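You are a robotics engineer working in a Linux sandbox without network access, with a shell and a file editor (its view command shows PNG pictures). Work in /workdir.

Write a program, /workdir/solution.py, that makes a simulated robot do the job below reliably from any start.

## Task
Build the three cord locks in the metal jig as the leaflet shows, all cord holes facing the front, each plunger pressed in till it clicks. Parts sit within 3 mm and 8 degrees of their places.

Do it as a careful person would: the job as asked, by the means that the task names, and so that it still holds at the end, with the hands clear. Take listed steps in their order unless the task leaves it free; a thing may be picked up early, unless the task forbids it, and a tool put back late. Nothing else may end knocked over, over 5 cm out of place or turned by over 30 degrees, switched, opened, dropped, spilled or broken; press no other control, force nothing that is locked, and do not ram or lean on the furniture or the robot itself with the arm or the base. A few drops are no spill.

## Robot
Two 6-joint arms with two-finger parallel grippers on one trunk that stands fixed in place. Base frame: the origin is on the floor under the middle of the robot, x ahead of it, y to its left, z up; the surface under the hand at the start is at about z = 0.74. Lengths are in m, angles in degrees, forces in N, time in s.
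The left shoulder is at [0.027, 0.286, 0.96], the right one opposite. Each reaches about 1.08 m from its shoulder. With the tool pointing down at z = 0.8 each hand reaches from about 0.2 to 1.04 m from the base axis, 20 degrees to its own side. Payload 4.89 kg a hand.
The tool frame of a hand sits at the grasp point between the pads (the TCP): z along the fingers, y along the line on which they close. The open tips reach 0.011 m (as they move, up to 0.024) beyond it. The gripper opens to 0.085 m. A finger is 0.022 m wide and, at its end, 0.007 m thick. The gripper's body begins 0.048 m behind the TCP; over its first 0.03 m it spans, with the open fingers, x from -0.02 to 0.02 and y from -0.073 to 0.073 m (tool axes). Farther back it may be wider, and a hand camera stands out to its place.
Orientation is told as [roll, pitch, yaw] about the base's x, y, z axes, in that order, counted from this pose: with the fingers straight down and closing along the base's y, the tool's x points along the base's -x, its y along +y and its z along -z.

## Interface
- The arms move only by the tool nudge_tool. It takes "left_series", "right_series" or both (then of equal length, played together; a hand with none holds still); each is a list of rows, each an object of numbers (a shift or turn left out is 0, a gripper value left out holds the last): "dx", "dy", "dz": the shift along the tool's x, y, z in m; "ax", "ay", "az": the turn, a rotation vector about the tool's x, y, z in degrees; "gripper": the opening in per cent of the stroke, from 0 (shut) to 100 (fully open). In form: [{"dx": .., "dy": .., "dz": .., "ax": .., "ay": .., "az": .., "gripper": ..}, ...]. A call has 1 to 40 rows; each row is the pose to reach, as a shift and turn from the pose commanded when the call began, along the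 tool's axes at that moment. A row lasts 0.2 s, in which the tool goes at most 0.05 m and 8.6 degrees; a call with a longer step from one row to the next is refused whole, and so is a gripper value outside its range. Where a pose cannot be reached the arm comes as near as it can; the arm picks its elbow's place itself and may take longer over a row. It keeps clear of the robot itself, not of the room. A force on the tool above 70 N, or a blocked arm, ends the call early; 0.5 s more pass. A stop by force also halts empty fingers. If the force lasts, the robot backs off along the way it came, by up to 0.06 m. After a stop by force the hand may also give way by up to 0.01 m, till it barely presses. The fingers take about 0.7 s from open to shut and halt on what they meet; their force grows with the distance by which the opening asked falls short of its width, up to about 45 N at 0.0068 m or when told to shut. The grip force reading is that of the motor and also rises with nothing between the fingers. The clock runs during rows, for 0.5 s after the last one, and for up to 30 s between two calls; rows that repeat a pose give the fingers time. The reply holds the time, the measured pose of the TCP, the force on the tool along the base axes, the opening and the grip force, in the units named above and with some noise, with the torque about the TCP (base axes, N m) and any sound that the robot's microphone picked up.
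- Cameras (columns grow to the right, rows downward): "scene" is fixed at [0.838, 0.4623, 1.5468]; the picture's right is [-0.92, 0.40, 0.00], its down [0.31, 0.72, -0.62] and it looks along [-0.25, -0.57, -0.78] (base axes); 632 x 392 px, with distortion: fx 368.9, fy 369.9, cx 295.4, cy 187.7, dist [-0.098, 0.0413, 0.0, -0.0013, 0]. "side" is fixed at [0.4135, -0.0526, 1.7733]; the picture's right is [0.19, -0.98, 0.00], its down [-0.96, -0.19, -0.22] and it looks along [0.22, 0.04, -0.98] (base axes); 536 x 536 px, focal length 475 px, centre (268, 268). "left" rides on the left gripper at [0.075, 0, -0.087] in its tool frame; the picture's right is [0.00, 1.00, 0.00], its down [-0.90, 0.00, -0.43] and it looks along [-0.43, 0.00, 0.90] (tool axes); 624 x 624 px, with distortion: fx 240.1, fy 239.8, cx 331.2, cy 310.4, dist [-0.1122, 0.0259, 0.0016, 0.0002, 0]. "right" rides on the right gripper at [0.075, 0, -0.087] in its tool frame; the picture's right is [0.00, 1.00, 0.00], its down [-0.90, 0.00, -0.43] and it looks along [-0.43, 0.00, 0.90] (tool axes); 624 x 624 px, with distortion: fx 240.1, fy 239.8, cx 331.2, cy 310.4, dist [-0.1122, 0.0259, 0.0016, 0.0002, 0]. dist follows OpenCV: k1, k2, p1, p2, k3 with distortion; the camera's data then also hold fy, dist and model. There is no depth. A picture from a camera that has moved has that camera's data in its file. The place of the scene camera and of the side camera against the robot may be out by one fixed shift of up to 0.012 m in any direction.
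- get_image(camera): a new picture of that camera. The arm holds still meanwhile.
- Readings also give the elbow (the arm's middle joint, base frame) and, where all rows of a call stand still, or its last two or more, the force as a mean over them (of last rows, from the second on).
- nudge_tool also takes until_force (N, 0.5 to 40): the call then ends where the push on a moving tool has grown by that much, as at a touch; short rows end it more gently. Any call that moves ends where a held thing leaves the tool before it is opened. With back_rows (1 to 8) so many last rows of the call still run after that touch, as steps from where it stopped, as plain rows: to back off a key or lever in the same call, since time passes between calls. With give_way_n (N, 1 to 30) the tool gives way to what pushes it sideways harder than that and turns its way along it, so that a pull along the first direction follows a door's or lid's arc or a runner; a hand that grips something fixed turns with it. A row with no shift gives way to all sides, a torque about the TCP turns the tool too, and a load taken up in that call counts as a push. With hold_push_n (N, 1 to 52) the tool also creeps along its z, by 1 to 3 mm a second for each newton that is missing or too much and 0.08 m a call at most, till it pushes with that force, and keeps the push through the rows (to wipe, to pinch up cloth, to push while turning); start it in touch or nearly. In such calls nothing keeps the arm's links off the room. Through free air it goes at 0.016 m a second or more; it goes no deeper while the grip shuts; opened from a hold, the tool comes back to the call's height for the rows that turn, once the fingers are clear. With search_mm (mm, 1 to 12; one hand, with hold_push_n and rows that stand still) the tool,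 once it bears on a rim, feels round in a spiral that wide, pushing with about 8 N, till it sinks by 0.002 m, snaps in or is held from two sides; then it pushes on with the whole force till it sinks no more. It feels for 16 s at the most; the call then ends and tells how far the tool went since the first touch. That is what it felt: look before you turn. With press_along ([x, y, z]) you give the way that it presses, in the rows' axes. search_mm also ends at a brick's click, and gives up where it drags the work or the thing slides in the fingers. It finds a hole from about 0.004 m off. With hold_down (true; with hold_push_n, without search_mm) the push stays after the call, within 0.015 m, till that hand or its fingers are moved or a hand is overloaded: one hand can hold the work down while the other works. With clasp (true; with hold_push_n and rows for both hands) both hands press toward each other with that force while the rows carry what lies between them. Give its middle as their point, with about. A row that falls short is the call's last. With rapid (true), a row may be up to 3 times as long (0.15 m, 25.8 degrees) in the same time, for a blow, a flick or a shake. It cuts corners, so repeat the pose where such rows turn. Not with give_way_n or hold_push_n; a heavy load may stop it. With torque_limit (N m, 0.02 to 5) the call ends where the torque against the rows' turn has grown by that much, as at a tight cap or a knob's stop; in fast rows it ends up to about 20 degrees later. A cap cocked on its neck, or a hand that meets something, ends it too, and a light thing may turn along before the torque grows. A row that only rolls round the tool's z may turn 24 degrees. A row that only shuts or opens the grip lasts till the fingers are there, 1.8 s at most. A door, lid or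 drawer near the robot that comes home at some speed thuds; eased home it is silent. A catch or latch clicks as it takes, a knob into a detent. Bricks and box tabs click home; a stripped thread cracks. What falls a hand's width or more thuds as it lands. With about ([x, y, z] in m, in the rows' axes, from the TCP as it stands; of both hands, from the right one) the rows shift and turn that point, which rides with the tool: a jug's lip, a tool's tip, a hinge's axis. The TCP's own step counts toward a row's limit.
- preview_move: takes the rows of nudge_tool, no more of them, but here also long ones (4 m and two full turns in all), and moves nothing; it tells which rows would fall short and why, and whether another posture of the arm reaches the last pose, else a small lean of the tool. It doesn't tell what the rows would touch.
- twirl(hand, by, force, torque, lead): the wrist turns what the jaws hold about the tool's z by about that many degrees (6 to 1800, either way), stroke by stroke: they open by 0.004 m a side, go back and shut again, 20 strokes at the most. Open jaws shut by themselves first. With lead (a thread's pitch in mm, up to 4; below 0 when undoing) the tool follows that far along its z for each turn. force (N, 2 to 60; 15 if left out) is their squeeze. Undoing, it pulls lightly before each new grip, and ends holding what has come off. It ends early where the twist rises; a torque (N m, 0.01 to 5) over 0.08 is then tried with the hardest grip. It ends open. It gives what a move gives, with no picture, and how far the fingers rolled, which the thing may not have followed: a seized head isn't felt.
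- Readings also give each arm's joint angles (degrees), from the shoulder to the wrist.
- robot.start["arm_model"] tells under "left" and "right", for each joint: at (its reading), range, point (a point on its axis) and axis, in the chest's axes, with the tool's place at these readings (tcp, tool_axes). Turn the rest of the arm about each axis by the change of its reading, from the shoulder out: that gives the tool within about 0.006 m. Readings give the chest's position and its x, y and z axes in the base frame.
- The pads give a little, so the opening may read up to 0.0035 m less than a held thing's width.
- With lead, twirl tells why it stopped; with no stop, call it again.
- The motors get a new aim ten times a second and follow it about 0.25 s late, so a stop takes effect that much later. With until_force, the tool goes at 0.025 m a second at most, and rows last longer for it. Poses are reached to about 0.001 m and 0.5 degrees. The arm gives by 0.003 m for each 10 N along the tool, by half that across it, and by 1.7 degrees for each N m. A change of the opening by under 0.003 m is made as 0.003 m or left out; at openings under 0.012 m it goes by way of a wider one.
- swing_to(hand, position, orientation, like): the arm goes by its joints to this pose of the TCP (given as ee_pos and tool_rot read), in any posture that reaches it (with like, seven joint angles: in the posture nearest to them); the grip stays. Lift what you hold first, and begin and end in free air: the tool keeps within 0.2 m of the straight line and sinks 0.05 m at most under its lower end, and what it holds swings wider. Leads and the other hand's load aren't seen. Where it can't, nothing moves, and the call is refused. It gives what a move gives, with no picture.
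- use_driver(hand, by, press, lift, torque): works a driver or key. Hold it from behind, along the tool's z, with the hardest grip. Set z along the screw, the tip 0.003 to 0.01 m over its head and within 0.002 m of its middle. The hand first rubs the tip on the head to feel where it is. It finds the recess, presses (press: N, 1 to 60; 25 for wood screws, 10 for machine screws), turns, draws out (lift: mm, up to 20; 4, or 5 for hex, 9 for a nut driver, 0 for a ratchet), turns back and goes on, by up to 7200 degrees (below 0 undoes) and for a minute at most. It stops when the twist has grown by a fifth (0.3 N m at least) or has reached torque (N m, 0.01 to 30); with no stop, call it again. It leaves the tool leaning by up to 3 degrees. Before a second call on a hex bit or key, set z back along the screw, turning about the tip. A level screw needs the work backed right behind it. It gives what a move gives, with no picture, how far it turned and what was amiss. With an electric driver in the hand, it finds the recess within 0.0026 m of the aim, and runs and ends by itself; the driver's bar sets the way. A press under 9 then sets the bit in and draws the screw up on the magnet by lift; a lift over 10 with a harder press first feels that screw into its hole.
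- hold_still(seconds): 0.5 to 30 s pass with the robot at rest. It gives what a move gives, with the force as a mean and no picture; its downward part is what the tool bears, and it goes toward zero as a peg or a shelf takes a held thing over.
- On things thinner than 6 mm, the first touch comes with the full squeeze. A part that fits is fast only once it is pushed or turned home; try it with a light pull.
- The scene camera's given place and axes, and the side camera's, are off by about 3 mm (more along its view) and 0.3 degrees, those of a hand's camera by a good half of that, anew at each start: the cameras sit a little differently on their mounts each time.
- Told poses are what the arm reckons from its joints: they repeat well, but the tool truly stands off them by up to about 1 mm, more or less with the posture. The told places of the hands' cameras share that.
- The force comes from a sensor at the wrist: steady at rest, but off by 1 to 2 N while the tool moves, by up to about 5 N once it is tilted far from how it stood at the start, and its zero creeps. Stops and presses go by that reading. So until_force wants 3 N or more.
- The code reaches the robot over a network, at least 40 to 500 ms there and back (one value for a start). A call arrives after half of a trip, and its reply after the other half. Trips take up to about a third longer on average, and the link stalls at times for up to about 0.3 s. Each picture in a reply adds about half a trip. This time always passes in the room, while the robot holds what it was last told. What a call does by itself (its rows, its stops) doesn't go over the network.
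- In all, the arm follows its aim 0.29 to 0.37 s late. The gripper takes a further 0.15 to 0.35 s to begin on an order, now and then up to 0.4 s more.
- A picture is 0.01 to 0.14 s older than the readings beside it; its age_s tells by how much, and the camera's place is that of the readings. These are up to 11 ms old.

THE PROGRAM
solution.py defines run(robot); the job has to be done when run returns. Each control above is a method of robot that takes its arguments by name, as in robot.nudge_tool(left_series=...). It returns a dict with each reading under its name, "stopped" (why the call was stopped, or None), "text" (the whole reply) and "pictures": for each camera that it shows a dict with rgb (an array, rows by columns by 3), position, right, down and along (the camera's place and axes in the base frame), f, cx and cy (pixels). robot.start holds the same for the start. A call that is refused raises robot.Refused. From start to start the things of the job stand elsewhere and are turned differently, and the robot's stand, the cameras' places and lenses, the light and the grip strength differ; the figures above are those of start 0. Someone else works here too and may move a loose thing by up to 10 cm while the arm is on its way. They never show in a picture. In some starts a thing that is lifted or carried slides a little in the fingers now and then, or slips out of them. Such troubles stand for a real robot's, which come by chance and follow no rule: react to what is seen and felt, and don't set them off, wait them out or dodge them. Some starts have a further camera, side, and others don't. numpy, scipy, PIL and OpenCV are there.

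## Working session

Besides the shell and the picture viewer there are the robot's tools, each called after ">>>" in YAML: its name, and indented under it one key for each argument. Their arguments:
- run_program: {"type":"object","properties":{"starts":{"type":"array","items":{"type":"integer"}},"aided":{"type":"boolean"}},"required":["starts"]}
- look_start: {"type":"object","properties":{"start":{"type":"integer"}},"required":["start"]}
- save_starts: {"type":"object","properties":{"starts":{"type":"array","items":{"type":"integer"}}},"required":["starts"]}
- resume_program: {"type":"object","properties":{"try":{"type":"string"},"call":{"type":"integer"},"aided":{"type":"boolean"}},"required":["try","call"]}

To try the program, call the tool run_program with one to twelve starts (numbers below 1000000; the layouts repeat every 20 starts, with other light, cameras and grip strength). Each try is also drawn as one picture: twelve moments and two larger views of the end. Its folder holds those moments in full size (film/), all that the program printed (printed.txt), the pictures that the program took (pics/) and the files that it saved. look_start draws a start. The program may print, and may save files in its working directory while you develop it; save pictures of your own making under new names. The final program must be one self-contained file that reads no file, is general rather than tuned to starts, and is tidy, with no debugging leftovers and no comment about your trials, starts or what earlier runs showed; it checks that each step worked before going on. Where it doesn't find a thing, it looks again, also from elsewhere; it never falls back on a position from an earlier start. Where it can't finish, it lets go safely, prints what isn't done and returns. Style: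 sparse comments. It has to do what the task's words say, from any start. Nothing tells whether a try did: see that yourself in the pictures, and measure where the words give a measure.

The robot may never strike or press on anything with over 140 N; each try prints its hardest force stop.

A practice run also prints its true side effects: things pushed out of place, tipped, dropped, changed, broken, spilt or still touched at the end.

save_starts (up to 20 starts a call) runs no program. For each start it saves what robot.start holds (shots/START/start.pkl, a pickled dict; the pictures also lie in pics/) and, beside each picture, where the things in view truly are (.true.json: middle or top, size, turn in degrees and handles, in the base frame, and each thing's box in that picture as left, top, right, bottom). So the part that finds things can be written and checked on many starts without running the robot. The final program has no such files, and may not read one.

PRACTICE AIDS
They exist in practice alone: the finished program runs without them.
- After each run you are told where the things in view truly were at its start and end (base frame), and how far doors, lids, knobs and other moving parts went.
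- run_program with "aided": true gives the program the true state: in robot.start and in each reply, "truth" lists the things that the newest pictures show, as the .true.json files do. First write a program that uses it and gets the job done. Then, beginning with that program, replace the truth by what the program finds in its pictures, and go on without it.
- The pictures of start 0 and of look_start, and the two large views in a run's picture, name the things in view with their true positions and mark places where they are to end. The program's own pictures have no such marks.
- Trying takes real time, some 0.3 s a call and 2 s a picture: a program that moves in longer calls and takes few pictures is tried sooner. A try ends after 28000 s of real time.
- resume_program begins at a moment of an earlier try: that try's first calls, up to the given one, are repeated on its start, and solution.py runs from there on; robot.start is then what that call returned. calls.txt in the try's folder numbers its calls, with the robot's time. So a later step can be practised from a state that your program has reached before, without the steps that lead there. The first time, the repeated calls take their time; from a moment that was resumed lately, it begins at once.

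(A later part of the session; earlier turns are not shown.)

```bash
cd /workdir && cat src/40_parts.py src/45_measure.py
```

```text
# ---------------------------------------------------------------- the parts

# Cylinders as (radius, from, to) along the axis, counted from the part's middle.
SHAPES = {"barrel": np.array([(10.5, -16.5, 16.5)]) * MM,
          "plunger": np.array([(7.0, -15.0, 6.0), (9.7, 6.0, 14.5)]) * MM,
          "spring": np.array([(6.0, -7.0, 7.0)]) * MM}
HOLE_LEVEL = {"barrel": 9 * MM, "plunger": -4.7 * MM}
HOLE_RADIUS, BORE_RADIUS, WALL = 3.25 * MM, 7.5 * MM, 3 * MM
LYING_TILT = {"barrel": 90, "plunger": 82, "spring": 90}
LEANING_TILTS = {"barrel": [25, 55], "plunger": [25, 55, 110, 145]}


class Part:
    """The axis points to the barrel's mouth or the plunger's head; hole is the cord hole's direction.

    A part that is sunk in something is hidden below the level of brim.
    """

    def __init__(self, kind, colour, centre, axis=UP, hole=None, brim=0.0):
        self.kind, self.colour, self.hole, self.brim = kind, colour, hole, brim
        self.centre, self.axis = np.array(centre, float), unit(np.array(axis, float))
        self.shape = SHAPES[kind]
        self.radius, self.half = self.shape[:, 0].max(), -self.shape[0, 1]
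        self.name, self.layer = (kind, "lines") if kind == "spring" else (f"{colour} {kind}", colour)

    @property
    def tilt(self):
        return np.degrees(np.arccos(np.clip(self.axis[2], -1, 1)))

    @property
    def foot(self):
        return self.centre - self.half * self.axis

    @property
    def lowest(self):
        return min(rim[:, 2].min() for rim in self.rims())

    @property
    def standing(self):
        return self.tilt < 8

    def on_floor(self, level, sunk=0.0):
        centre = self.centre + (level - sunk - self.lowest) * UP
        return Part(self.kind, self.colour, centre, self.axis, brim=level * (sunk > 0))

    def moved(self, rotation, shift):
        hole = None if self.hole is None else rotation @ self.hole
        return Part(self.kind, self.colour, rotation @ self.centre + shift, rotation @ self.axis, hole, self.brim)

    def spokes(self, angles, zero=None):
        """Unit vectors round the axis, counted from the direction nearest to zero."""
        zero = np.eye(3)[abs(self.axis).argmin()] if zero is None else zero
        side = unit(np.cross(self.axis, zero))
        angles = np.radians(angles)[..., None]
        return np.cos(angles) * np.cross(side, self.axis) + np.sin(angles) * side

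    def rims(self, count=20):
        spokes = self.spokes(np.arange(count) * 360 / count)
        return [np.concatenate([self.centre + r * spokes + h * self.axis for h in ends]) for r, *ends in self.shape]

    def outline(self, view):
        """Points of the part on its outline in that view, and their outward directions."""
        eye, points, outward, owner = view.origin - self.centre, [], [], []
        for index, (radius, low, high) in enumerate(self.shape):
            graze = np.degrees(np.arccos(min(1.0, radius / np.linalg.norm(np.cross(eye, self.axis)))))
            levels = np.arange(low + 1.5 * MM, high - 1 * MM, 1.5 * MM)
            for spoke in self.spokes(np.array([graze, -graze]), eye):
                points += list(radius * spoke + levels[:, None] * self.axis)
                outward += [spoke] * len(levels)
            angles = np.arange(-175.0, 180, 10)
            for level, way in ((low, -self.axis), (high, self.axis)):
                facing = (eye - level * self.axis) @ way > 0
                for spoke in self.spokes(angles[(abs(angles) > graze) == facing], eye):
                    tangent = np.cross(self.axis, spoke)
                    normal = unit(np.cross(tangent, eye))
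                    points.append(radius * spoke + level * self.axis)
                    outward.append(normal * np.sign(normal @ (spoke + way)))
            owner += [index] * (len(points) - len(owner))
        points, outward = self.centre + np.array(points), np.array(outward)
        hulls = [cv2.convexHull(view.project(rim).astype(np.float32)) for rim in self.rims()]
        bare = [all(k == index or cv2.pointPolygonTest(hull, tuple(uv), True) < -1 for k, hull in enumerate(hulls))
                for index, uv in zip(owner, view.project(points))]
        bare &= points[:, 2] > self.brim
        return points[bare], outward[bare]


def attitudes(colour, spot, floors):
    """The ways in which a barrel or a plunger can rest at a spot on any of these floors, or lean at a step."""
    for kind, leaning in LEANING_TILTS.items():
        for tilt in [0, LYING_TILT[kind], 180][:2 + (kind == "plunger")] + leaning * (len(floors) > 1):
            for yaw in range(0, 360 if tilt % 90 else 180, 30 if tilt in leaning else 20) if tilt % 180 else [0]:
                part = Part(kind, colour, spot, np.sin(np.radians(tilt)) * heading(yaw) + np.cos(np.radians(tilt)) * UP)
                yield from (part.on_floor(*floor) for floor in floors)


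def match_shape(views, guesses, slack):
    """Slides each guess over the level plane; gives the one whose outline best holds the patch of its stuff."""
    step, size, layer = 1 * MM, 50, guesses[0].layer
    middle = np.mean([guess.centre for guess in guesses], 0)
    grid = plane(middle, size * step + slack, step)
    patches = []
    for view in views:
        uv, seen = view.locate(grid)
        ray = unit(view.origin - middle)
        if ray[2] > 0.45 and view.framed(plane(middle, 8 * MM, 8 * MM)).all():
            patches.append((view, np.float32((2 * view.share(layer, uv) - 1) * seen * ray[2])))
    best = 0.0, None
    for guess in guesses if patches else []:
        gain, rims = 0.0, [np.maximum(rim, [-np.inf, -np.inf, guess.brim]) for rim in guess.rims()]
        for view, patch in patches:
            shadow = np.zeros((2 * size + 1,) * 2, np.uint8)
            for rim in rims:
                ray = rim - view.origin
                flat = view.origin + ray * (middle[2] - view.origin[2]) / ray[:, 2:]
                corners = np.int32(np.round(16 * ((flat - middle)[:, 1::-1] / step + size)))
                cv2.fillConvexPoly(shadow, cv2.convexHull(corners), 1, shift=4)
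            gain = gain + cv2.matchTemplate(patch, np.float32(shadow), cv2.TM_CCORR)
        at = np.unravel_index(gain.argmax(), gain.shape)
        if gain[at] > best[0]:
            best = gain[at], guess.moved(np.eye(3), np.r_[np.array(at) * step - slack, 0])
    return best[1]


def tint(view, colour):
    """The picture as one channel in which that colour is bright."""
    blend = {"red": (1, -1, 0), "teal": (-1, -0.3, 1.3), "black": (-0.3, -0.59, -0.11)}[colour]
    return blur(view.rgb @ np.float32(blend), 0.6)


def fit_outline(views, part, spread):
    """Refines a barrel's or plunger's pose on its edges; spread is the doubt in shift and turn."""
    def posed(x):
        rotation = turn(x[3:])
        return rotation, part.centre + x[:3] - rotation @ part.centre

    def misses(x):
        rotation, shift = posed(x)
        return np.concatenate([((view.project(points @ rotation.T + shift) - found) * normal).sum(1)
                               for view, points, found, normal in marks])

    images = [tint(view, part.colour) for view in views]
    x = np.zeros(6)
    for reach in (6, 4, 3, 2):
        rotation, shift = posed(x)
        marks, expected = [], 0
        for view, image in zip(views, images):
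            points, outward = part.moved(rotation, shift).outline(view)
            found, normal, clear = find_edges(image, view, points, outward, reach, 6)
            seen = view.framed(points)
            use = clear & seen
            marks.append((view, ((points - shift) @ rotation)[use], found[use], normal[use]))
            expected += seen.sum()
        x = solve(misses, x, 0.0, spread, reach / 4)
    return part.moved(*posed(x)), (abs(misses(x)) < 1.2).sum() / max(expected, 20)


def distinct(views, part):
    """How much more of the part's stuff there is within its outline than round it; the median over the views."""
    scores = []
    for view in views:
        if view.framed(plane(part.centre, 8 * MM, 8 * MM)).all():
            points, outward = part.outline(view)
            inside, outside = (view.share(part.layer, view.project(points + gap * MM * outward)) for gap in (-2.5, 4))
            scores.append(inside.mean() - outside.mean())
    return np.median(scores) if scores else 0.0
# ---------------------------------------------------------------- close looks at a part

ASKEW_LIMIT = 36.0
COIL_RADIUS = 5.3 * MM


def hole_match(view, part, directions, back):
    """Least-squares sums for a cord hole along each direction: dark in the front wall, or bright in the back wall."""
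    radius = BORE_RADIUS if back else part.shape[0, 0]
    eye = view.origin - part.centre
    spokes = part.spokes(np.linspace(-66, 66, 45) + 180 * back, eye)[:, None]
    levels = np.arange(-5.5, 5.6, 0.5)[:, None] * MM
    wall = radius * spokes + (HOLE_LEVEL[part.kind] + levels) * part.axis
    ray = unit(wall - eye)
    facing = abs((ray * spokes).sum(-1, keepdims=True))
    to_top = (part.shape[-1, 2 if back else 1] - wall @ part.axis) / (ray @ part.axis)
    aside = np.linalg.norm(np.cross(wall + ray * to_top[..., None], part.axis), axis=-1)
    bare = aside < BORE_RADIUS - 0.7 * MM if back else (aside > part.radius + 0.5 * MM) | (part.kind == "barrel")
    use = bare & view.framed(part.centre + wall) & (facing[..., 0] > 0.15)
    if use.sum() < 50:
        return np.zeros((2, len(directions)))

    def inside(points):
        across, along = points @ np.cross(part.axis, directions).T, points @ part.axis - HOLE_LEVEL[part.kind]
        return ramp(np.hypot(across, along[:, None]), HOLE_RADIUS + 0.5 * MM, HOLE_RADIUS - 0.5 * MM)

    deep = inside(wall[use]) * ((0.1 if back else 0.6) + inside((wall + ray * WALL / facing)[use]))
    column, row = np.nonzero(use)
    shading = np.c_[np.eye(len(spokes))[column], row, row ** 2]
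    pattern = (deep - shading @ np.linalg.lstsq(shading, deep, rcond=None)[0]) * (1 if back else -1)
    weight = facing[use][:, 0] / np.linalg.norm(eye) * 0.1
    shade = np.log(sample(view.rgb, view.project(part.centre + wall[use])).mean(-1) + 8)
    shade -= shading @ np.linalg.lstsq(shading, shade, rcond=None)[0]
    return np.array([(weight * shade) @ pattern, weight @ pattern ** 2])


def fit_rim(views, part):
    """The cord hole's direction from the edges of its upper half, which uneven light does not shift."""
    angles = np.radians(np.arange(-90, 91, 7.5))[:, None]

    def rim(x, view):
        hole = turn(x[0] * part.axis) @ part.hole * np.sign(part.hole @ (view.origin - part.centre))
        across, along = (HOLE_RADIUS + x[2]) * np.sin(angles), (HOLE_RADIUS + x[2]) * np.cos(angles)
        wall = across * np.cross(part.axis, hole) + np.sqrt(part.shape[0, 0] ** 2 - across ** 2) * hole
        return part.centre + wall + (HOLE_LEVEL[part.kind] + x[1] + along) * part.axis, unit(wall)

    def misses(x):
        return np.concatenate([((view.project(rim(x, view)[0]) - found) * normal).sum(1) * use
                               for view, (found, normal, use) in zip(views, marks)])

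    images = [np.log(blur(view.rgb.mean(-1), 0.6) + 8) for view in views]
    x = np.zeros(3)
    for reach in (2.5, 2, 1.5):
        marks = []
        for view, image in zip(views, images):
            points, wall = rim(x, view)
            ray = unit(view.origin - points)
            inward = unit(np.cross(np.gradient(points, axis=0), ray))
            found, normal, clear = find_edges(image, view, points, inward, reach, 0.06)
            marks.append((found, normal, clear & view.framed(points) & ((ray * wall).sum(1) > 0.35)))
        x = solve(misses, x, 0.0, np.array([0.15, 1 * MM, 0.3 * MM]), reach / 4)
    return turn(x[0] * part.axis) @ part.hole


def find_hole(views, part, slack):
    """The part with its cord hole's direction and shifted along its axis to match it, and how clear the hole is."""
    directions, clarity = part.spokes(np.arange(0.0, 180, 2)), -np.inf
    for shift in np.arange(-slack, slack + 0.1 * MM, 0.5 * MM):
        trial = part.moved(np.eye(3), shift * part.axis)
        match, norm = sum(hole_match(view, trial, directions, back)
                          for view in views for back in range(1 + (part.kind == "barrel")))
        score = match / np.sqrt(norm + 10)
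        if score.max() > clarity:
            best, clarity, trial.hole = trial, score.max(), directions[score.argmax()]
    best.hole = fit_rim(views, best)
    return best, clarity


def hollow(views, part):
    """How much darker than its rim the barrel's front end is; half-way if no view shows that end."""
    end, spokes = part.centre + part.half * part.axis, part.spokes(np.arange(0, 360, 15))
    depths, weights = [], []
    for view in views:
        facing = unit(view.origin - end) @ part.axis
        if facing > 0.25 and view.framed(end):
            rings = (end + np.multiply.outer(radii, spokes) * MM for radii in ([2, 4, 5.5], [8.6, 9.2]))
            inner, rim = (np.median(sample(view.rgb, view.project(ring)).mean(-1)) for ring in rings)
            depths.append(1 - inner / rim)
            weights.append(facing ** 2)
    return np.average(depths, weights=weights) if depths else 0.22


def recognise_plastic(views, rough, floors):
    guess = match_shape(views, list(attitudes(rough.colour, rough.centre, floors)), 14 * MM)
    if guess is None:
        return None
    part, agreement = fit_outline(views, guess, np.r_[4 * MM, 4 * MM, 0.2 * MM, 0.002, 0.002, 0.2])
    if len(floors) > 1:
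        free, better = fit_outline(views, guess, np.r_[[4 * MM] * 3, [0.3] * 3])
        if min(abs(free.tilt - tilt) for tilt in (0, LYING_TILT[free.kind], 180)) > 8 or better > agreement + 0.15:
            part, agreement = free, better
    if distinct(views, part) + agreement < 0.9:
        return None
    if part.kind == "barrel":
        flipped = Part(part.kind, part.colour, part.centre, -part.axis, brim=part.brim)
        part = max(part, flipped, key=lambda end: hollow(views, end))
    if part.standing:
        part.hole = find_hole(views, part, 1 * MM)[0].hole
    return part


def grip_line(view, pose):
    """Where along the tool's y the picture shows the middle between the fingers."""
    step = 0.1 * MM
    across, down = np.arange(-260, 261)[:, None] * step, np.arange(-26, 0, 0.5)[:, None, None] * MM
    fingers = pose.tip + (across * [0, 1, 0] + down * UP + [PAD, 0, 0]) @ pose.axes.T
    shade = sample(blur(view.grey, 0.6), view.project(fingers))
    edges = np.sqrt(abs(ndimage.gaussian_filter(shade, 2, order=(0, 1))))
    edges -= edges.mean(1, keepdims=True)
    mirror = cv2.matchTemplate(edges, np.ascontiguousarray(edges[:, -51:49:-1]), cv2.TM_CCORR)[0]
    return (mirror.argmax() - 50) * step / 2


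def in_hand(view, pose, held):
    """The held part as a picture shows it, or None if its cord hole cannot be made out."""
    held = held.moved(np.eye(3), [0, grip_line(view, pose) - held.centre[1], 0])
    if held.kind == "spring":
        return held
    seen, clarity = find_hole([view], pose.give(held), 4 * MM)
    seen = pose.take(seen)
    if clarity < 0.65 or abs(askew(seen)) > ASKEW_LIMIT:
        return None
    if abs(askew(seen) - askew(held)) < 6:
        seen.hole = unit(seen.hole + held.hole * np.sign(held.hole @ seen.hole))
    return seen


def askew(held):
    """How far a held part's cord hole points to the left of the hand's own heading."""
    return 0.0 if held.hole is None else wrap(bearing(tool_axes([0, 0, 0]) @ held.hole), 180)


def coil_in_bore(view, barrel):
    """Whether a picture from above shows the bright arcs of a coil down in the barrel."""
    radii = np.arange(3.0, 7.3, 0.25) * MM
    coil = barrel.centre + 1 * MM * UP + radii[:, None, None] * barrel.spokes(np.arange(0, 360, 4))
    shade = ndimage.uniform_filter1d(sample(view.rgb, view.project(coil)).mean(-1), 3, mode="wrap")
    ridge = shade - np.maximum(np.minimum.accumulate(shade), np.minimum.accumulate(shade[::-1])[::-1])
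    return np.sort(ridge[abs(radii - COIL_RADIUS) < 1.2 * MM].max(0))[-12:].mean() > 30


def spring_from_above(view, floor):
    """The spring near that spot of its floor: a ring round a calm middle if it stands, a striped patch if it lies."""
    step = 0.4 * MM
    grid = plane(floor + 9 * MM * UP, 0.03, step)
    uv, seen = view.locate(grid)
    shade = np.log(sample(view.grey, uv) + 10)
    slopes = np.stack([ndimage.gaussian_filter(shade, 1.0, order) for order in ((1, 0), (0, 1))], -1)
    slopes -= ndimage.gaussian_filter(slopes, (4, 4, 0))
    busy = np.float32(np.sqrt(np.linalg.norm(slopes, axis=-1)) * seen)
    offsets = plane(np.zeros(3), 13 * MM, step) / MM
    radius, sectors = np.linalg.norm(offsets, axis=-1), bearing(offsets.T).T // 60 % 6

    def mean(mask):
        return cv2.filter2D(busy, -1, np.float32(mask / mask.sum()))

    def top(score, middle, reach):
        cell = np.where(level_gap(grid, middle) < reach, score, -1).argmax()
        return grid.reshape(-1, 3)[cell], score.flat[cell]

    ring = abs(radius - COIL_RADIUS / MM) < 1.4
    weakest = np.min([mean(ring & (sectors == k)) for k in range(6)], 0)
    spot, score = top((weakest + mean(radius < 7.2)) / 2 - mean((radius > 9.5) & (radius < 12.5)), floor, 0.017)
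    if score < 0.06:
        return None
    core, whole = (slopes[np.linalg.norm(grid - spot, axis=-1) < reach * MM] for reach in (3.0, 6.5))
    if (core ** 2).mean() < 0.7 * (whole ** 2).mean():
        spot, _ = top(mean(ring) - mean(radius < 3.5) / 2 - mean(abs(radius - 8) < 1) / 2, spot, 3 * MM)
        return Part("spring", None, spot - 2 * MM * UP)
    axis = np.r_[np.linalg.eigh(whole.T @ whole)[1][:, 1], 0]
    along, across = abs(offsets @ axis), abs(offsets @ np.cross(UP, axis))
    body = (along < 7.5) & (across < 6)
    spot, _ = top(mean(body) - mean((along < 10) & (across < 8.5) & ~body), spot, 4 * MM)
    return Part("spring", None, spot - 3 * MM * UP, axis)


def recognise_spring(views, rough, floors):
    steepest = max(views, key=lambda view: unit(view.origin - rough.centre)[2])
    springs = [spring_from_above(steepest, np.r_[rough.centre[:2], level]) for level, sunk in floors if not sunk]
    return max(filter(None, springs), key=lambda spring: distinct(views, spring), default=None)


def still_there(view, part):
    """Whether a picture shows the part's patch, or else its edges, at its place."""
    patch = match_shape([view], [part], 6 * MM)
    if patch and np.linalg.norm(patch.centre - part.centre) < 3.5 * MM:
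        return True
    if part.kind == "spring":
        return distinct([view], part) > 0.35
    edges, agreement = fit_outline([view], part, np.r_[4 * MM, 4 * MM, 0.2 * MM, [0.002] * 3])
    return agreement > 0.5 and np.linalg.norm(edges.centre - part.centre) < 2 * MM


def confirm(views, goal, doubt):
    """The upright part as its edges show it, if that is at the goal; doubt is for its height."""
    part, agreement = fit_outline(views, goal, np.r_[2 * MM, 2 * MM, doubt, [0.002] * 3])
    return part if agreement > 0.25 and abs(part.centre - goal.centre).max() < 3 * MM else None


def identify(views, rough, floors):
    """The part of that colour, or the spring, that the views show near a rough one, the last view too; or None."""
    part = views and (recognise_spring if rough.kind == "spring" else recognise_plastic)(views, rough, floors)
    return part if part and distinct(views, part) > 0.3 and still_there(views[-1], part) else None
```

```bash
cd /workdir && cat src/50_scene.py src/60_arm.py
```

```text
# ---------------------------------------------------------------- the scene

BLOCK_HEIGHT, RECESS_DEPTH, CLUTTER_HEIGHT, SPRING_MIDDLE = 12 * MM, 4 * MM, 32 * MM, 7 * MM
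LEAFLET_LEAN = np.radians(25)
CELL = 2.5 * MM


def disc(radius):
    return cv2.getStructuringElement(cv2.MORPH_ELLIPSE, (2 * round(radius / CELL) + 1,) * 2)


def grow(mask, radius):
    return cv2.dilate(np.uint8(mask), disc(radius)) > 0


def shrink(mask, radius):
    return ~grow(~mask, radius)


def peaks(score, least, most):
    """Cells of the highest few tops, at least 2 cm apart."""
    score, found = score.copy(), []
    while score.max() > least and len(found) < most:
        at = np.unravel_index(score.argmax(), score.shape)
        found.append(at)
        cv2.circle(score, (int(at[1]), int(at[0])), round(0.02 / CELL), 0, -1)
    return found


def apart(spot, parts, reach):
    return all(level_gap(part.centre, spot) >= reach for part in parts)


class Scene:
    """What stands on the table: heights to keep clear of, and the loose parts."""

    def __init__(self, views, jig, earlier=None):
        self.jig, self.first_views = jig, earlier.first_views if earlier else views
        self.table = jig.origin[2] - JIG_HEIGHT
        self.grid = plane(jig.place([0, 0, -JIG_HEIGHT]), 0.52, CELL)[60:-40]
        local = jig.local(self.grid)
        table, mat, wood, lines, count = vote(views, ("table", "mat", "wood", "lines"), self.grid)
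        block = vote(views, ["wood"], self.grid + BLOCK_HEIGHT * UP)[0] > 0.55
        self.block = grow(shrink(ndimage.binary_fill_holes(shrink(grow(block, 0.01), 0.01)), 0.012), 0.012)
        known = grow(self.block | (mat > 0.5), 0.012) | on_jig(local, 0.012)
        self.leaflet = self.behind_lines((lines > 0.45) & ~known & (local[..., 0] > 0.08))
        self.floor = self.table + np.maximum(self.block * BLOCK_HEIGHT, on_jig(local) * JIG_HEIGHT)
        self.open = (count >= 2) & ~grow(self.leaflet, 8 * MM) & (abs(local[..., :2]) < [0.34, 0.47]).all(-1)
        self.parts = self.find_plastic(views)
        self.parts += self.find_springs(views, known)
        clutter = (table + mat + wood < 0.3) & ~self.block & ~on_jig(local, 0.01)
        for part in self.parts:
            clutter &= level_gap(self.grid, part.centre) > 0.024
        self.gaps = [(height, self.gap_to(mask)) for height, mask in (
            (BLOCK_HEIGHT, self.block), (JIG_HEIGHT, on_jig(local)), (CLUTTER_HEIGHT, shrink(clutter, CELL)))]
        self.leaflet_gap = self.gap_to(self.leaflet)

    @staticmethod
    def behind_lines(lines):
        """All that lies behind a long straight foot line across the table."""
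        mask = np.zeros(lines.shape, np.uint8)
        for slope in np.arange(-14, 15):
            stick = cv2.line(np.zeros((29, 45), np.uint8), (0, 14 - slope), (44, 14 + slope), 1)
            mask |= cv2.morphologyEx(np.uint8(lines), cv2.MORPH_OPEN, stick, borderValue=0)
        for row in range(1, len(mask)):
            mask[row] |= ndimage.maximum_filter1d(mask[row - 1], 1 if row % 5 else 3)
        return mask > 0

    @staticmethod
    def gap_to(mask):
        return np.minimum(cv2.distanceTransform(np.uint8(~mask), cv2.DIST_L2, 5), 1000) * CELL

    def at(self, image, points):
        return sample(np.float32(image), ((points - self.grid[0, 0]) / CELL)[..., 1::-1])

    def floors(self, spot):
        """Where a part near this spot may rest: each a level, and the depth of a recess or pocket in it."""
        near = self.at(self.floor - self.table, plane(spot, 0.02, 0.005))
        floors = [(0.0, 0.0)] * int(near.min() < 1 * MM)
        if near.max() > 14 * MM:
            at_pocket = any(level_gap(spot, self.jig.pocket(colour)) < 0.022 for colour in POCKETS)
            floors += [(JIG_HEIGHT, 0.0)] + [(JIG_HEIGHT, POCKET_DEPTH)] * at_pocket
        elif near.max() > 1 * MM:
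            floors += [(BLOCK_HEIGHT, 0.0), (BLOCK_HEIGHT, RECESS_DEPTH)]
        return np.array(floors) + [self.table, 0.0]

    def find_plastic(self, views):
        votes = np.max([vote(views, POCKETS, self.grid + h * UP)[:3] for h in (0.01, 0.02, 0.03)], 0)
        parts = []
        for colour, share in zip(POCKETS, votes):
            score = (blur(share, 1.5) - 0.8 * blur(share, 10)) * self.open
            for cell in peaks(score, 0.22, 5):
                spot = self.grid[cell]
                part = match_shape(views, list(attitudes(colour, spot, self.floors(spot))), 14 * MM)
                if part and distinct(views, part) > 0.5 and apart(part.centre, parts, 0.018):
                    parts.append(part)
        return parts

    def find_springs(self, views, busy):
        """Patches of wire on the bare table; then, on the jig and the blocks, such as were not there at first."""
        wire, calm, count = vote(views, ("wire", "calm"), self.grid + SPRING_MIDDLE * UP)
        share = blur(wire * count / (calm * count + 0.7), 1.2)
        bare = share - 0.8 * cv2.dilate(share, disc(0.024) - np.pad(disc(0.017), 3))
        spots = self.grid + (self.floor - self.table + SPRING_MIDDLE)[..., None] * UP
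        new = blur(self.changes(views, spots), 1.2) * ramp(blur(vote(views, ["lines"], spots)[0], 1.2), 0.1, 0.4)
        springs = []
        for cell in peaks(bare * self.open, 0.25, 6) + peaks(new * self.open * busy, 0.55, 8):
            if apart(spots[cell], self.parts + springs, 0.014):
                springs.append(Part("spring", None, spots[cell]))
        return springs

    def changes(self, views, spots):
        """In what share of the views the ground behind each spot looks other than at first, known parts aside."""
        total, count = 0.0, 0
        for view, first in zip(views, self.first_views):
            ground = spots + (spots - view.origin) * SPRING_MIDDLE / (view.origin[2] - spots[..., 2:])
            (now, seen), (then, known) = view.locate(ground), first.locate(ground)
            ratio = (sample(blur(view.rgb, 0.8), now) + 20) / (sample(blur(first.rgb, 0.8), then) + 20)
            change = np.uint8(np.clip(128 + 200 * np.log(ratio), 0, 255))
            change = np.float32(cv2.absdiff(change, cv2.medianBlur(change, 15)).max(-1))
            hidden = np.zeros(view.grey.shape, bool)
            for part in self.parts:
                hidden |= view.cover(np.concatenate(part.rims()))
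            use = seen & known & (sample(np.float32(ndimage.binary_dilation(hidden, iterations=3)), now) < 0.5)
            total, count = total + ramp(change, 10, 30) * use, count + use
        return total / (count + 0.7)

    def remove(self, part):
        self.parts = [other for other in self.parts if other is not part]

    def add(self, part):
        """Enters a part whose place is known; other sightings of it nearby are dropped."""
        reach = 0.008 if part.kind == "spring" else 0.03
        self.parts = [part] + [p for p in self.parts if p.name != part.name or apart(part.centre, [p], reach)]

    def room(self, points, radii=0.0, ignore=None):
        """The gap between each ball and the nearest thing on the table."""
        height = points[..., 2] - self.table
        upright = points - np.maximum(height, 0)[..., None] * np.tan(LEAFLET_LEAN) * self.jig.axes[:, 0]
        gap = self.at(self.leaflet_gap, upright) * np.cos(LEAFLET_LEAN)
        for top, gaps in self.gaps:
            gap = np.minimum(gap, np.hypot(self.at(gaps, points), np.maximum(height - top, 0)))
        for part in self.parts:
            if part is not ignore:
                along = abs((points - part.centre) @ part.axis) - part.half
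                across = np.linalg.norm(np.cross(points - part.centre, part.axis), axis=-1) - part.radius
                gap = np.minimum(gap, np.hypot(np.maximum(along, 0), np.maximum(across, 0)))
        return gap - radii
# ---------------------------------------------------------------- the arms

FINGER, STROKE, PAD = 24 * MM, 85 * MM, 11 * MM
EMPTY = 10 * MM
YAW_LIMIT, EASY_REACH, FULL_STRETCH = 115.0, 0.78, 0.808


class Pose:
    """A hand's place: the point between the shut fingertips, the yaw, and the lean toward the camera's side."""

    def __init__(self, tip, yaw, lean=0.0, axes=None):
        self.tip, self.yaw, self.lean = np.array(tip, float), float(yaw), float(lean)
        self.axes = tool_axes([0, -lean, yaw]) if axes is None else axes

    @property
    def tcp(self):
        return self.tip - FINGER * self.axes[:, 2]

    def raised(self, by):
        return Pose(self.tip + by * UP, self.yaw, self.lean)

    def steps_to(self, other, length, angle):
        swing = np.hypot(other.yaw - self.yaw, other.lean - self.lean)
        travel = np.linalg.norm(other.tip - self.tip) + FINGER * np.radians(abs(other.lean - self.lean))
        return int(max(travel / length, swing / angle)) + 1

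    def toward(self, other, share):
        ends = (self.tip, other.tip), (self.yaw, other.yaw), (self.lean, other.lean)
        return Pose(*(a + share * (b - a) for a, b in ends))

    def take(self, part):
        return part.moved(self.axes.T, -self.tip @ self.axes)

    def give(self, held):
        return held.moved(self.axes, self.tip)

    def bringing(self, point, target):
        """The same attitude, with this point of the hand at the target."""
        return Pose(target - self.axes @ point, self.yaw, self.lean)


def hand_balls(opening):
    """The gripper and its camera as balls (x, y, z, radius) about the fingertips."""
    gap = opening / MM / 2
    side = [(x, gap + 3.5, z, 4.5) for x in (-7.5, 0, 7.5) for z in (-4, -12, -20)]
    side += [(-5, gap + 11, -32, 10), (5, gap + 11, -32, 10), (0, gap + 17, -47, 15)]
    side += [(0, 50, -72, 23), (0, 50, -95, 23)]
    middle = [(0, 0, -95, 25), (0, 0, -125, 42), (0, 0, -165, 42), (0, 0, -210, 45), (0, 0, -266, 60)]
    camera = [(80, 0, -122, 22)]
    return np.array(side + [(x, -y, z, r) for x, y, z, r in side] + middle + camera) * MM


class Arm:
    def __init__(self, robot, side):
        self.robot, self.side, self.sign = robot, side, 1 if side == "left" else -1
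        model = robot.start["arm_model"][side]
        self.base = robot.start["chest position"] + np.array(model["point"][0]) @ robot.start["chest axes"]
        self.mount, self.white, self.jig = np.zeros(6), None, None
        self.held, self.clicked = None, False
        self.read(robot.start)

    def read(self, reply, asked=None):
        """Takes in the readings, and reckons the commanded pose, round which they scatter."""
        rpy = reply[self.side + "_tool_rot"]
        axes = tool_axes(rpy)
        self.pose = self.aim = Pose(reply[self.side + "_ee_pos"] + FINGER * axes[:, 2], rpy[2], -rpy[1], axes)
        if asked and not reply["stopped"] and asked.steps_to(self.pose, 2 * MM, 1.5) == 1:
            self.aim = asked.toward(self.pose, 0.3)
            self.aim.axes = asked.axes @ turn(0.3 * Rotation.from_matrix(asked.axes.T @ axes).as_rotvec())
        self.width = reply[self.side + "_width"]

    def wrist(self, pose):
        """Where the forearm ends."""
        joint = pose.tip - 0.266 * pose.axes[:, 2]
        span = (joint - self.base)[:2]
        outward = heading(bearing(span) + self.sign * np.degrees(np.arcsin(min(1, 0.134 / np.linalg.norm(span)))))
        across = np.cross(UP, outward)
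        return joint - 0.1 * unit(np.cross(pose.axes[:, 2], across)) + self.sign * 0.134 * across

    def distance(self, point):
        return np.linalg.norm(point - self.base)

    def stretch(self, pose):
        return self.distance(self.wrist(pose))

    def reaches(self, pose):
        return abs(pose.yaw) <= YAW_LIMIT and 0.25 < self.stretch(pose) < FULL_STRETCH

    def route(self, start, goal):
        """The corners and the poses of a way that bends toward the shoulder where it would be out of reach."""
        middle = start.toward(goal, 0.5)
        limit = max(FULL_STRETCH, self.stretch(start), self.stretch(goal)) + 1 * MM
        for bend in np.arange(0, 0.2, 0.02):
            corners = [start, self.drawn_in(middle, bend), goal] if bend else [start, goal]
            way = [a.toward(b, share) for a, b in zip(corners, corners[1:])
                   for share in np.linspace(0, 1, a.steps_to(b, 8 * MM, 5.0) + 1)]
            if max(map(self.stretch, way)) < limit:
                break
        return corners, way

    def drawn_in(self, pose, by):
        return Pose(pose.tip + by * unit((self.base - pose.tip) * [1, 1, 0]), pose.yaw, pose.lean)

    def balls(self, poses, opening):
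        """The hand, the wrist and a held part in these poses, as middles and radii of balls."""
        balls = hand_balls(opening)
        if self.held:
            balls = np.r_[balls, np.pad(np.concatenate(self.held.rims(6)), ((0, 0), (0, 1)))]
        points = np.array([np.r_[pose.tip + balls[:, :3] @ pose.axes.T, [self.wrist(pose)]] for pose in poses])
        return points, np.r_[balls[:, 3], 0.05]

    def room(self, scene, poses, opening, ignore=None):
        return scene.room(*self.balls(poses, opening), ignore).min()

    def play(self, poses, opening=None, **options):
        rows = []
        for pose in poses:
            shift = (pose.tcp - self.aim.tcp) @ self.aim.axes
            swing = Rotation.from_matrix(self.aim.axes.T @ pose.axes).as_rotvec(degrees=True)
            rows.append(dict(zip(("dx", "dy", "dz", "ax", "ay", "az"), map(float, np.r_[shift, swing]))))
            if opening is not None:
                rows[-1]["gripper"] = float(100 * min(opening / STROKE, 1))
        try:
            reply = self.robot.nudge_tool(**{self.side + "_series": rows}, **options)
        except self.robot.Refused as refusal:
            raise Trouble(f"the {self.side} arm refused a move ({refusal})") from None
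        self.read(reply, poses[-1])
        self.clicked |= any(sound in str(reply.get("heard")) for sound in ("snap", "click"))
        if self.held and ("left the tool" in str(reply["stopped"]) or self.width < EMPTY):
            name, self.held = self.held.name, None
            raise Trouble(f"the {name} slipped out of the fingers")
        return reply

    def follow(self, *goals, opening=None, within=8 * MM):
        """Eases through the goals in free air."""
        path, last = [], self.aim
        for goal in goals:
            count = last.steps_to(goal, 0.018 if self.held else 0.028, 5.2)
            shares = np.arange(1, count + 1) / count
            path += [last.toward(goal, s * s * (3 - 2 * s)) for s in shares] + [goal]
            last = goal
        for first in range(0, len(path), 40):
            if self.play(path[first:first + 40], opening)["stopped"]:
                raise Trouble(f"the {self.side} arm was stopped on its way")
        if np.linalg.norm(self.pose.tip - last.tip) > within:
            raise Trouble(f"the {self.side} arm fell short")

    def rise(self, by):
        self.follow(self.aim.raised(by), within=by)

    def feel_down(self, goal, force=5.0, step=2 * MM):
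        """Goes to the goal till the tool touches; gives the reply."""
        start, count = self.aim, min(self.aim.steps_to(goal, step, 2.0), 39)
        return self.play([start.toward(goal, (k + 1) / count) for k in range(count)] + [goal], until_force=force)

    def grip(self, opening):
        self.play([self.aim] * 3, opening)

    def picture(self):
        return self.robot.get_image(camera=self.side)["pictures"][self.side]

    def look(self):
        return View(self.picture(), self.mount, self.white, self.jig)
```

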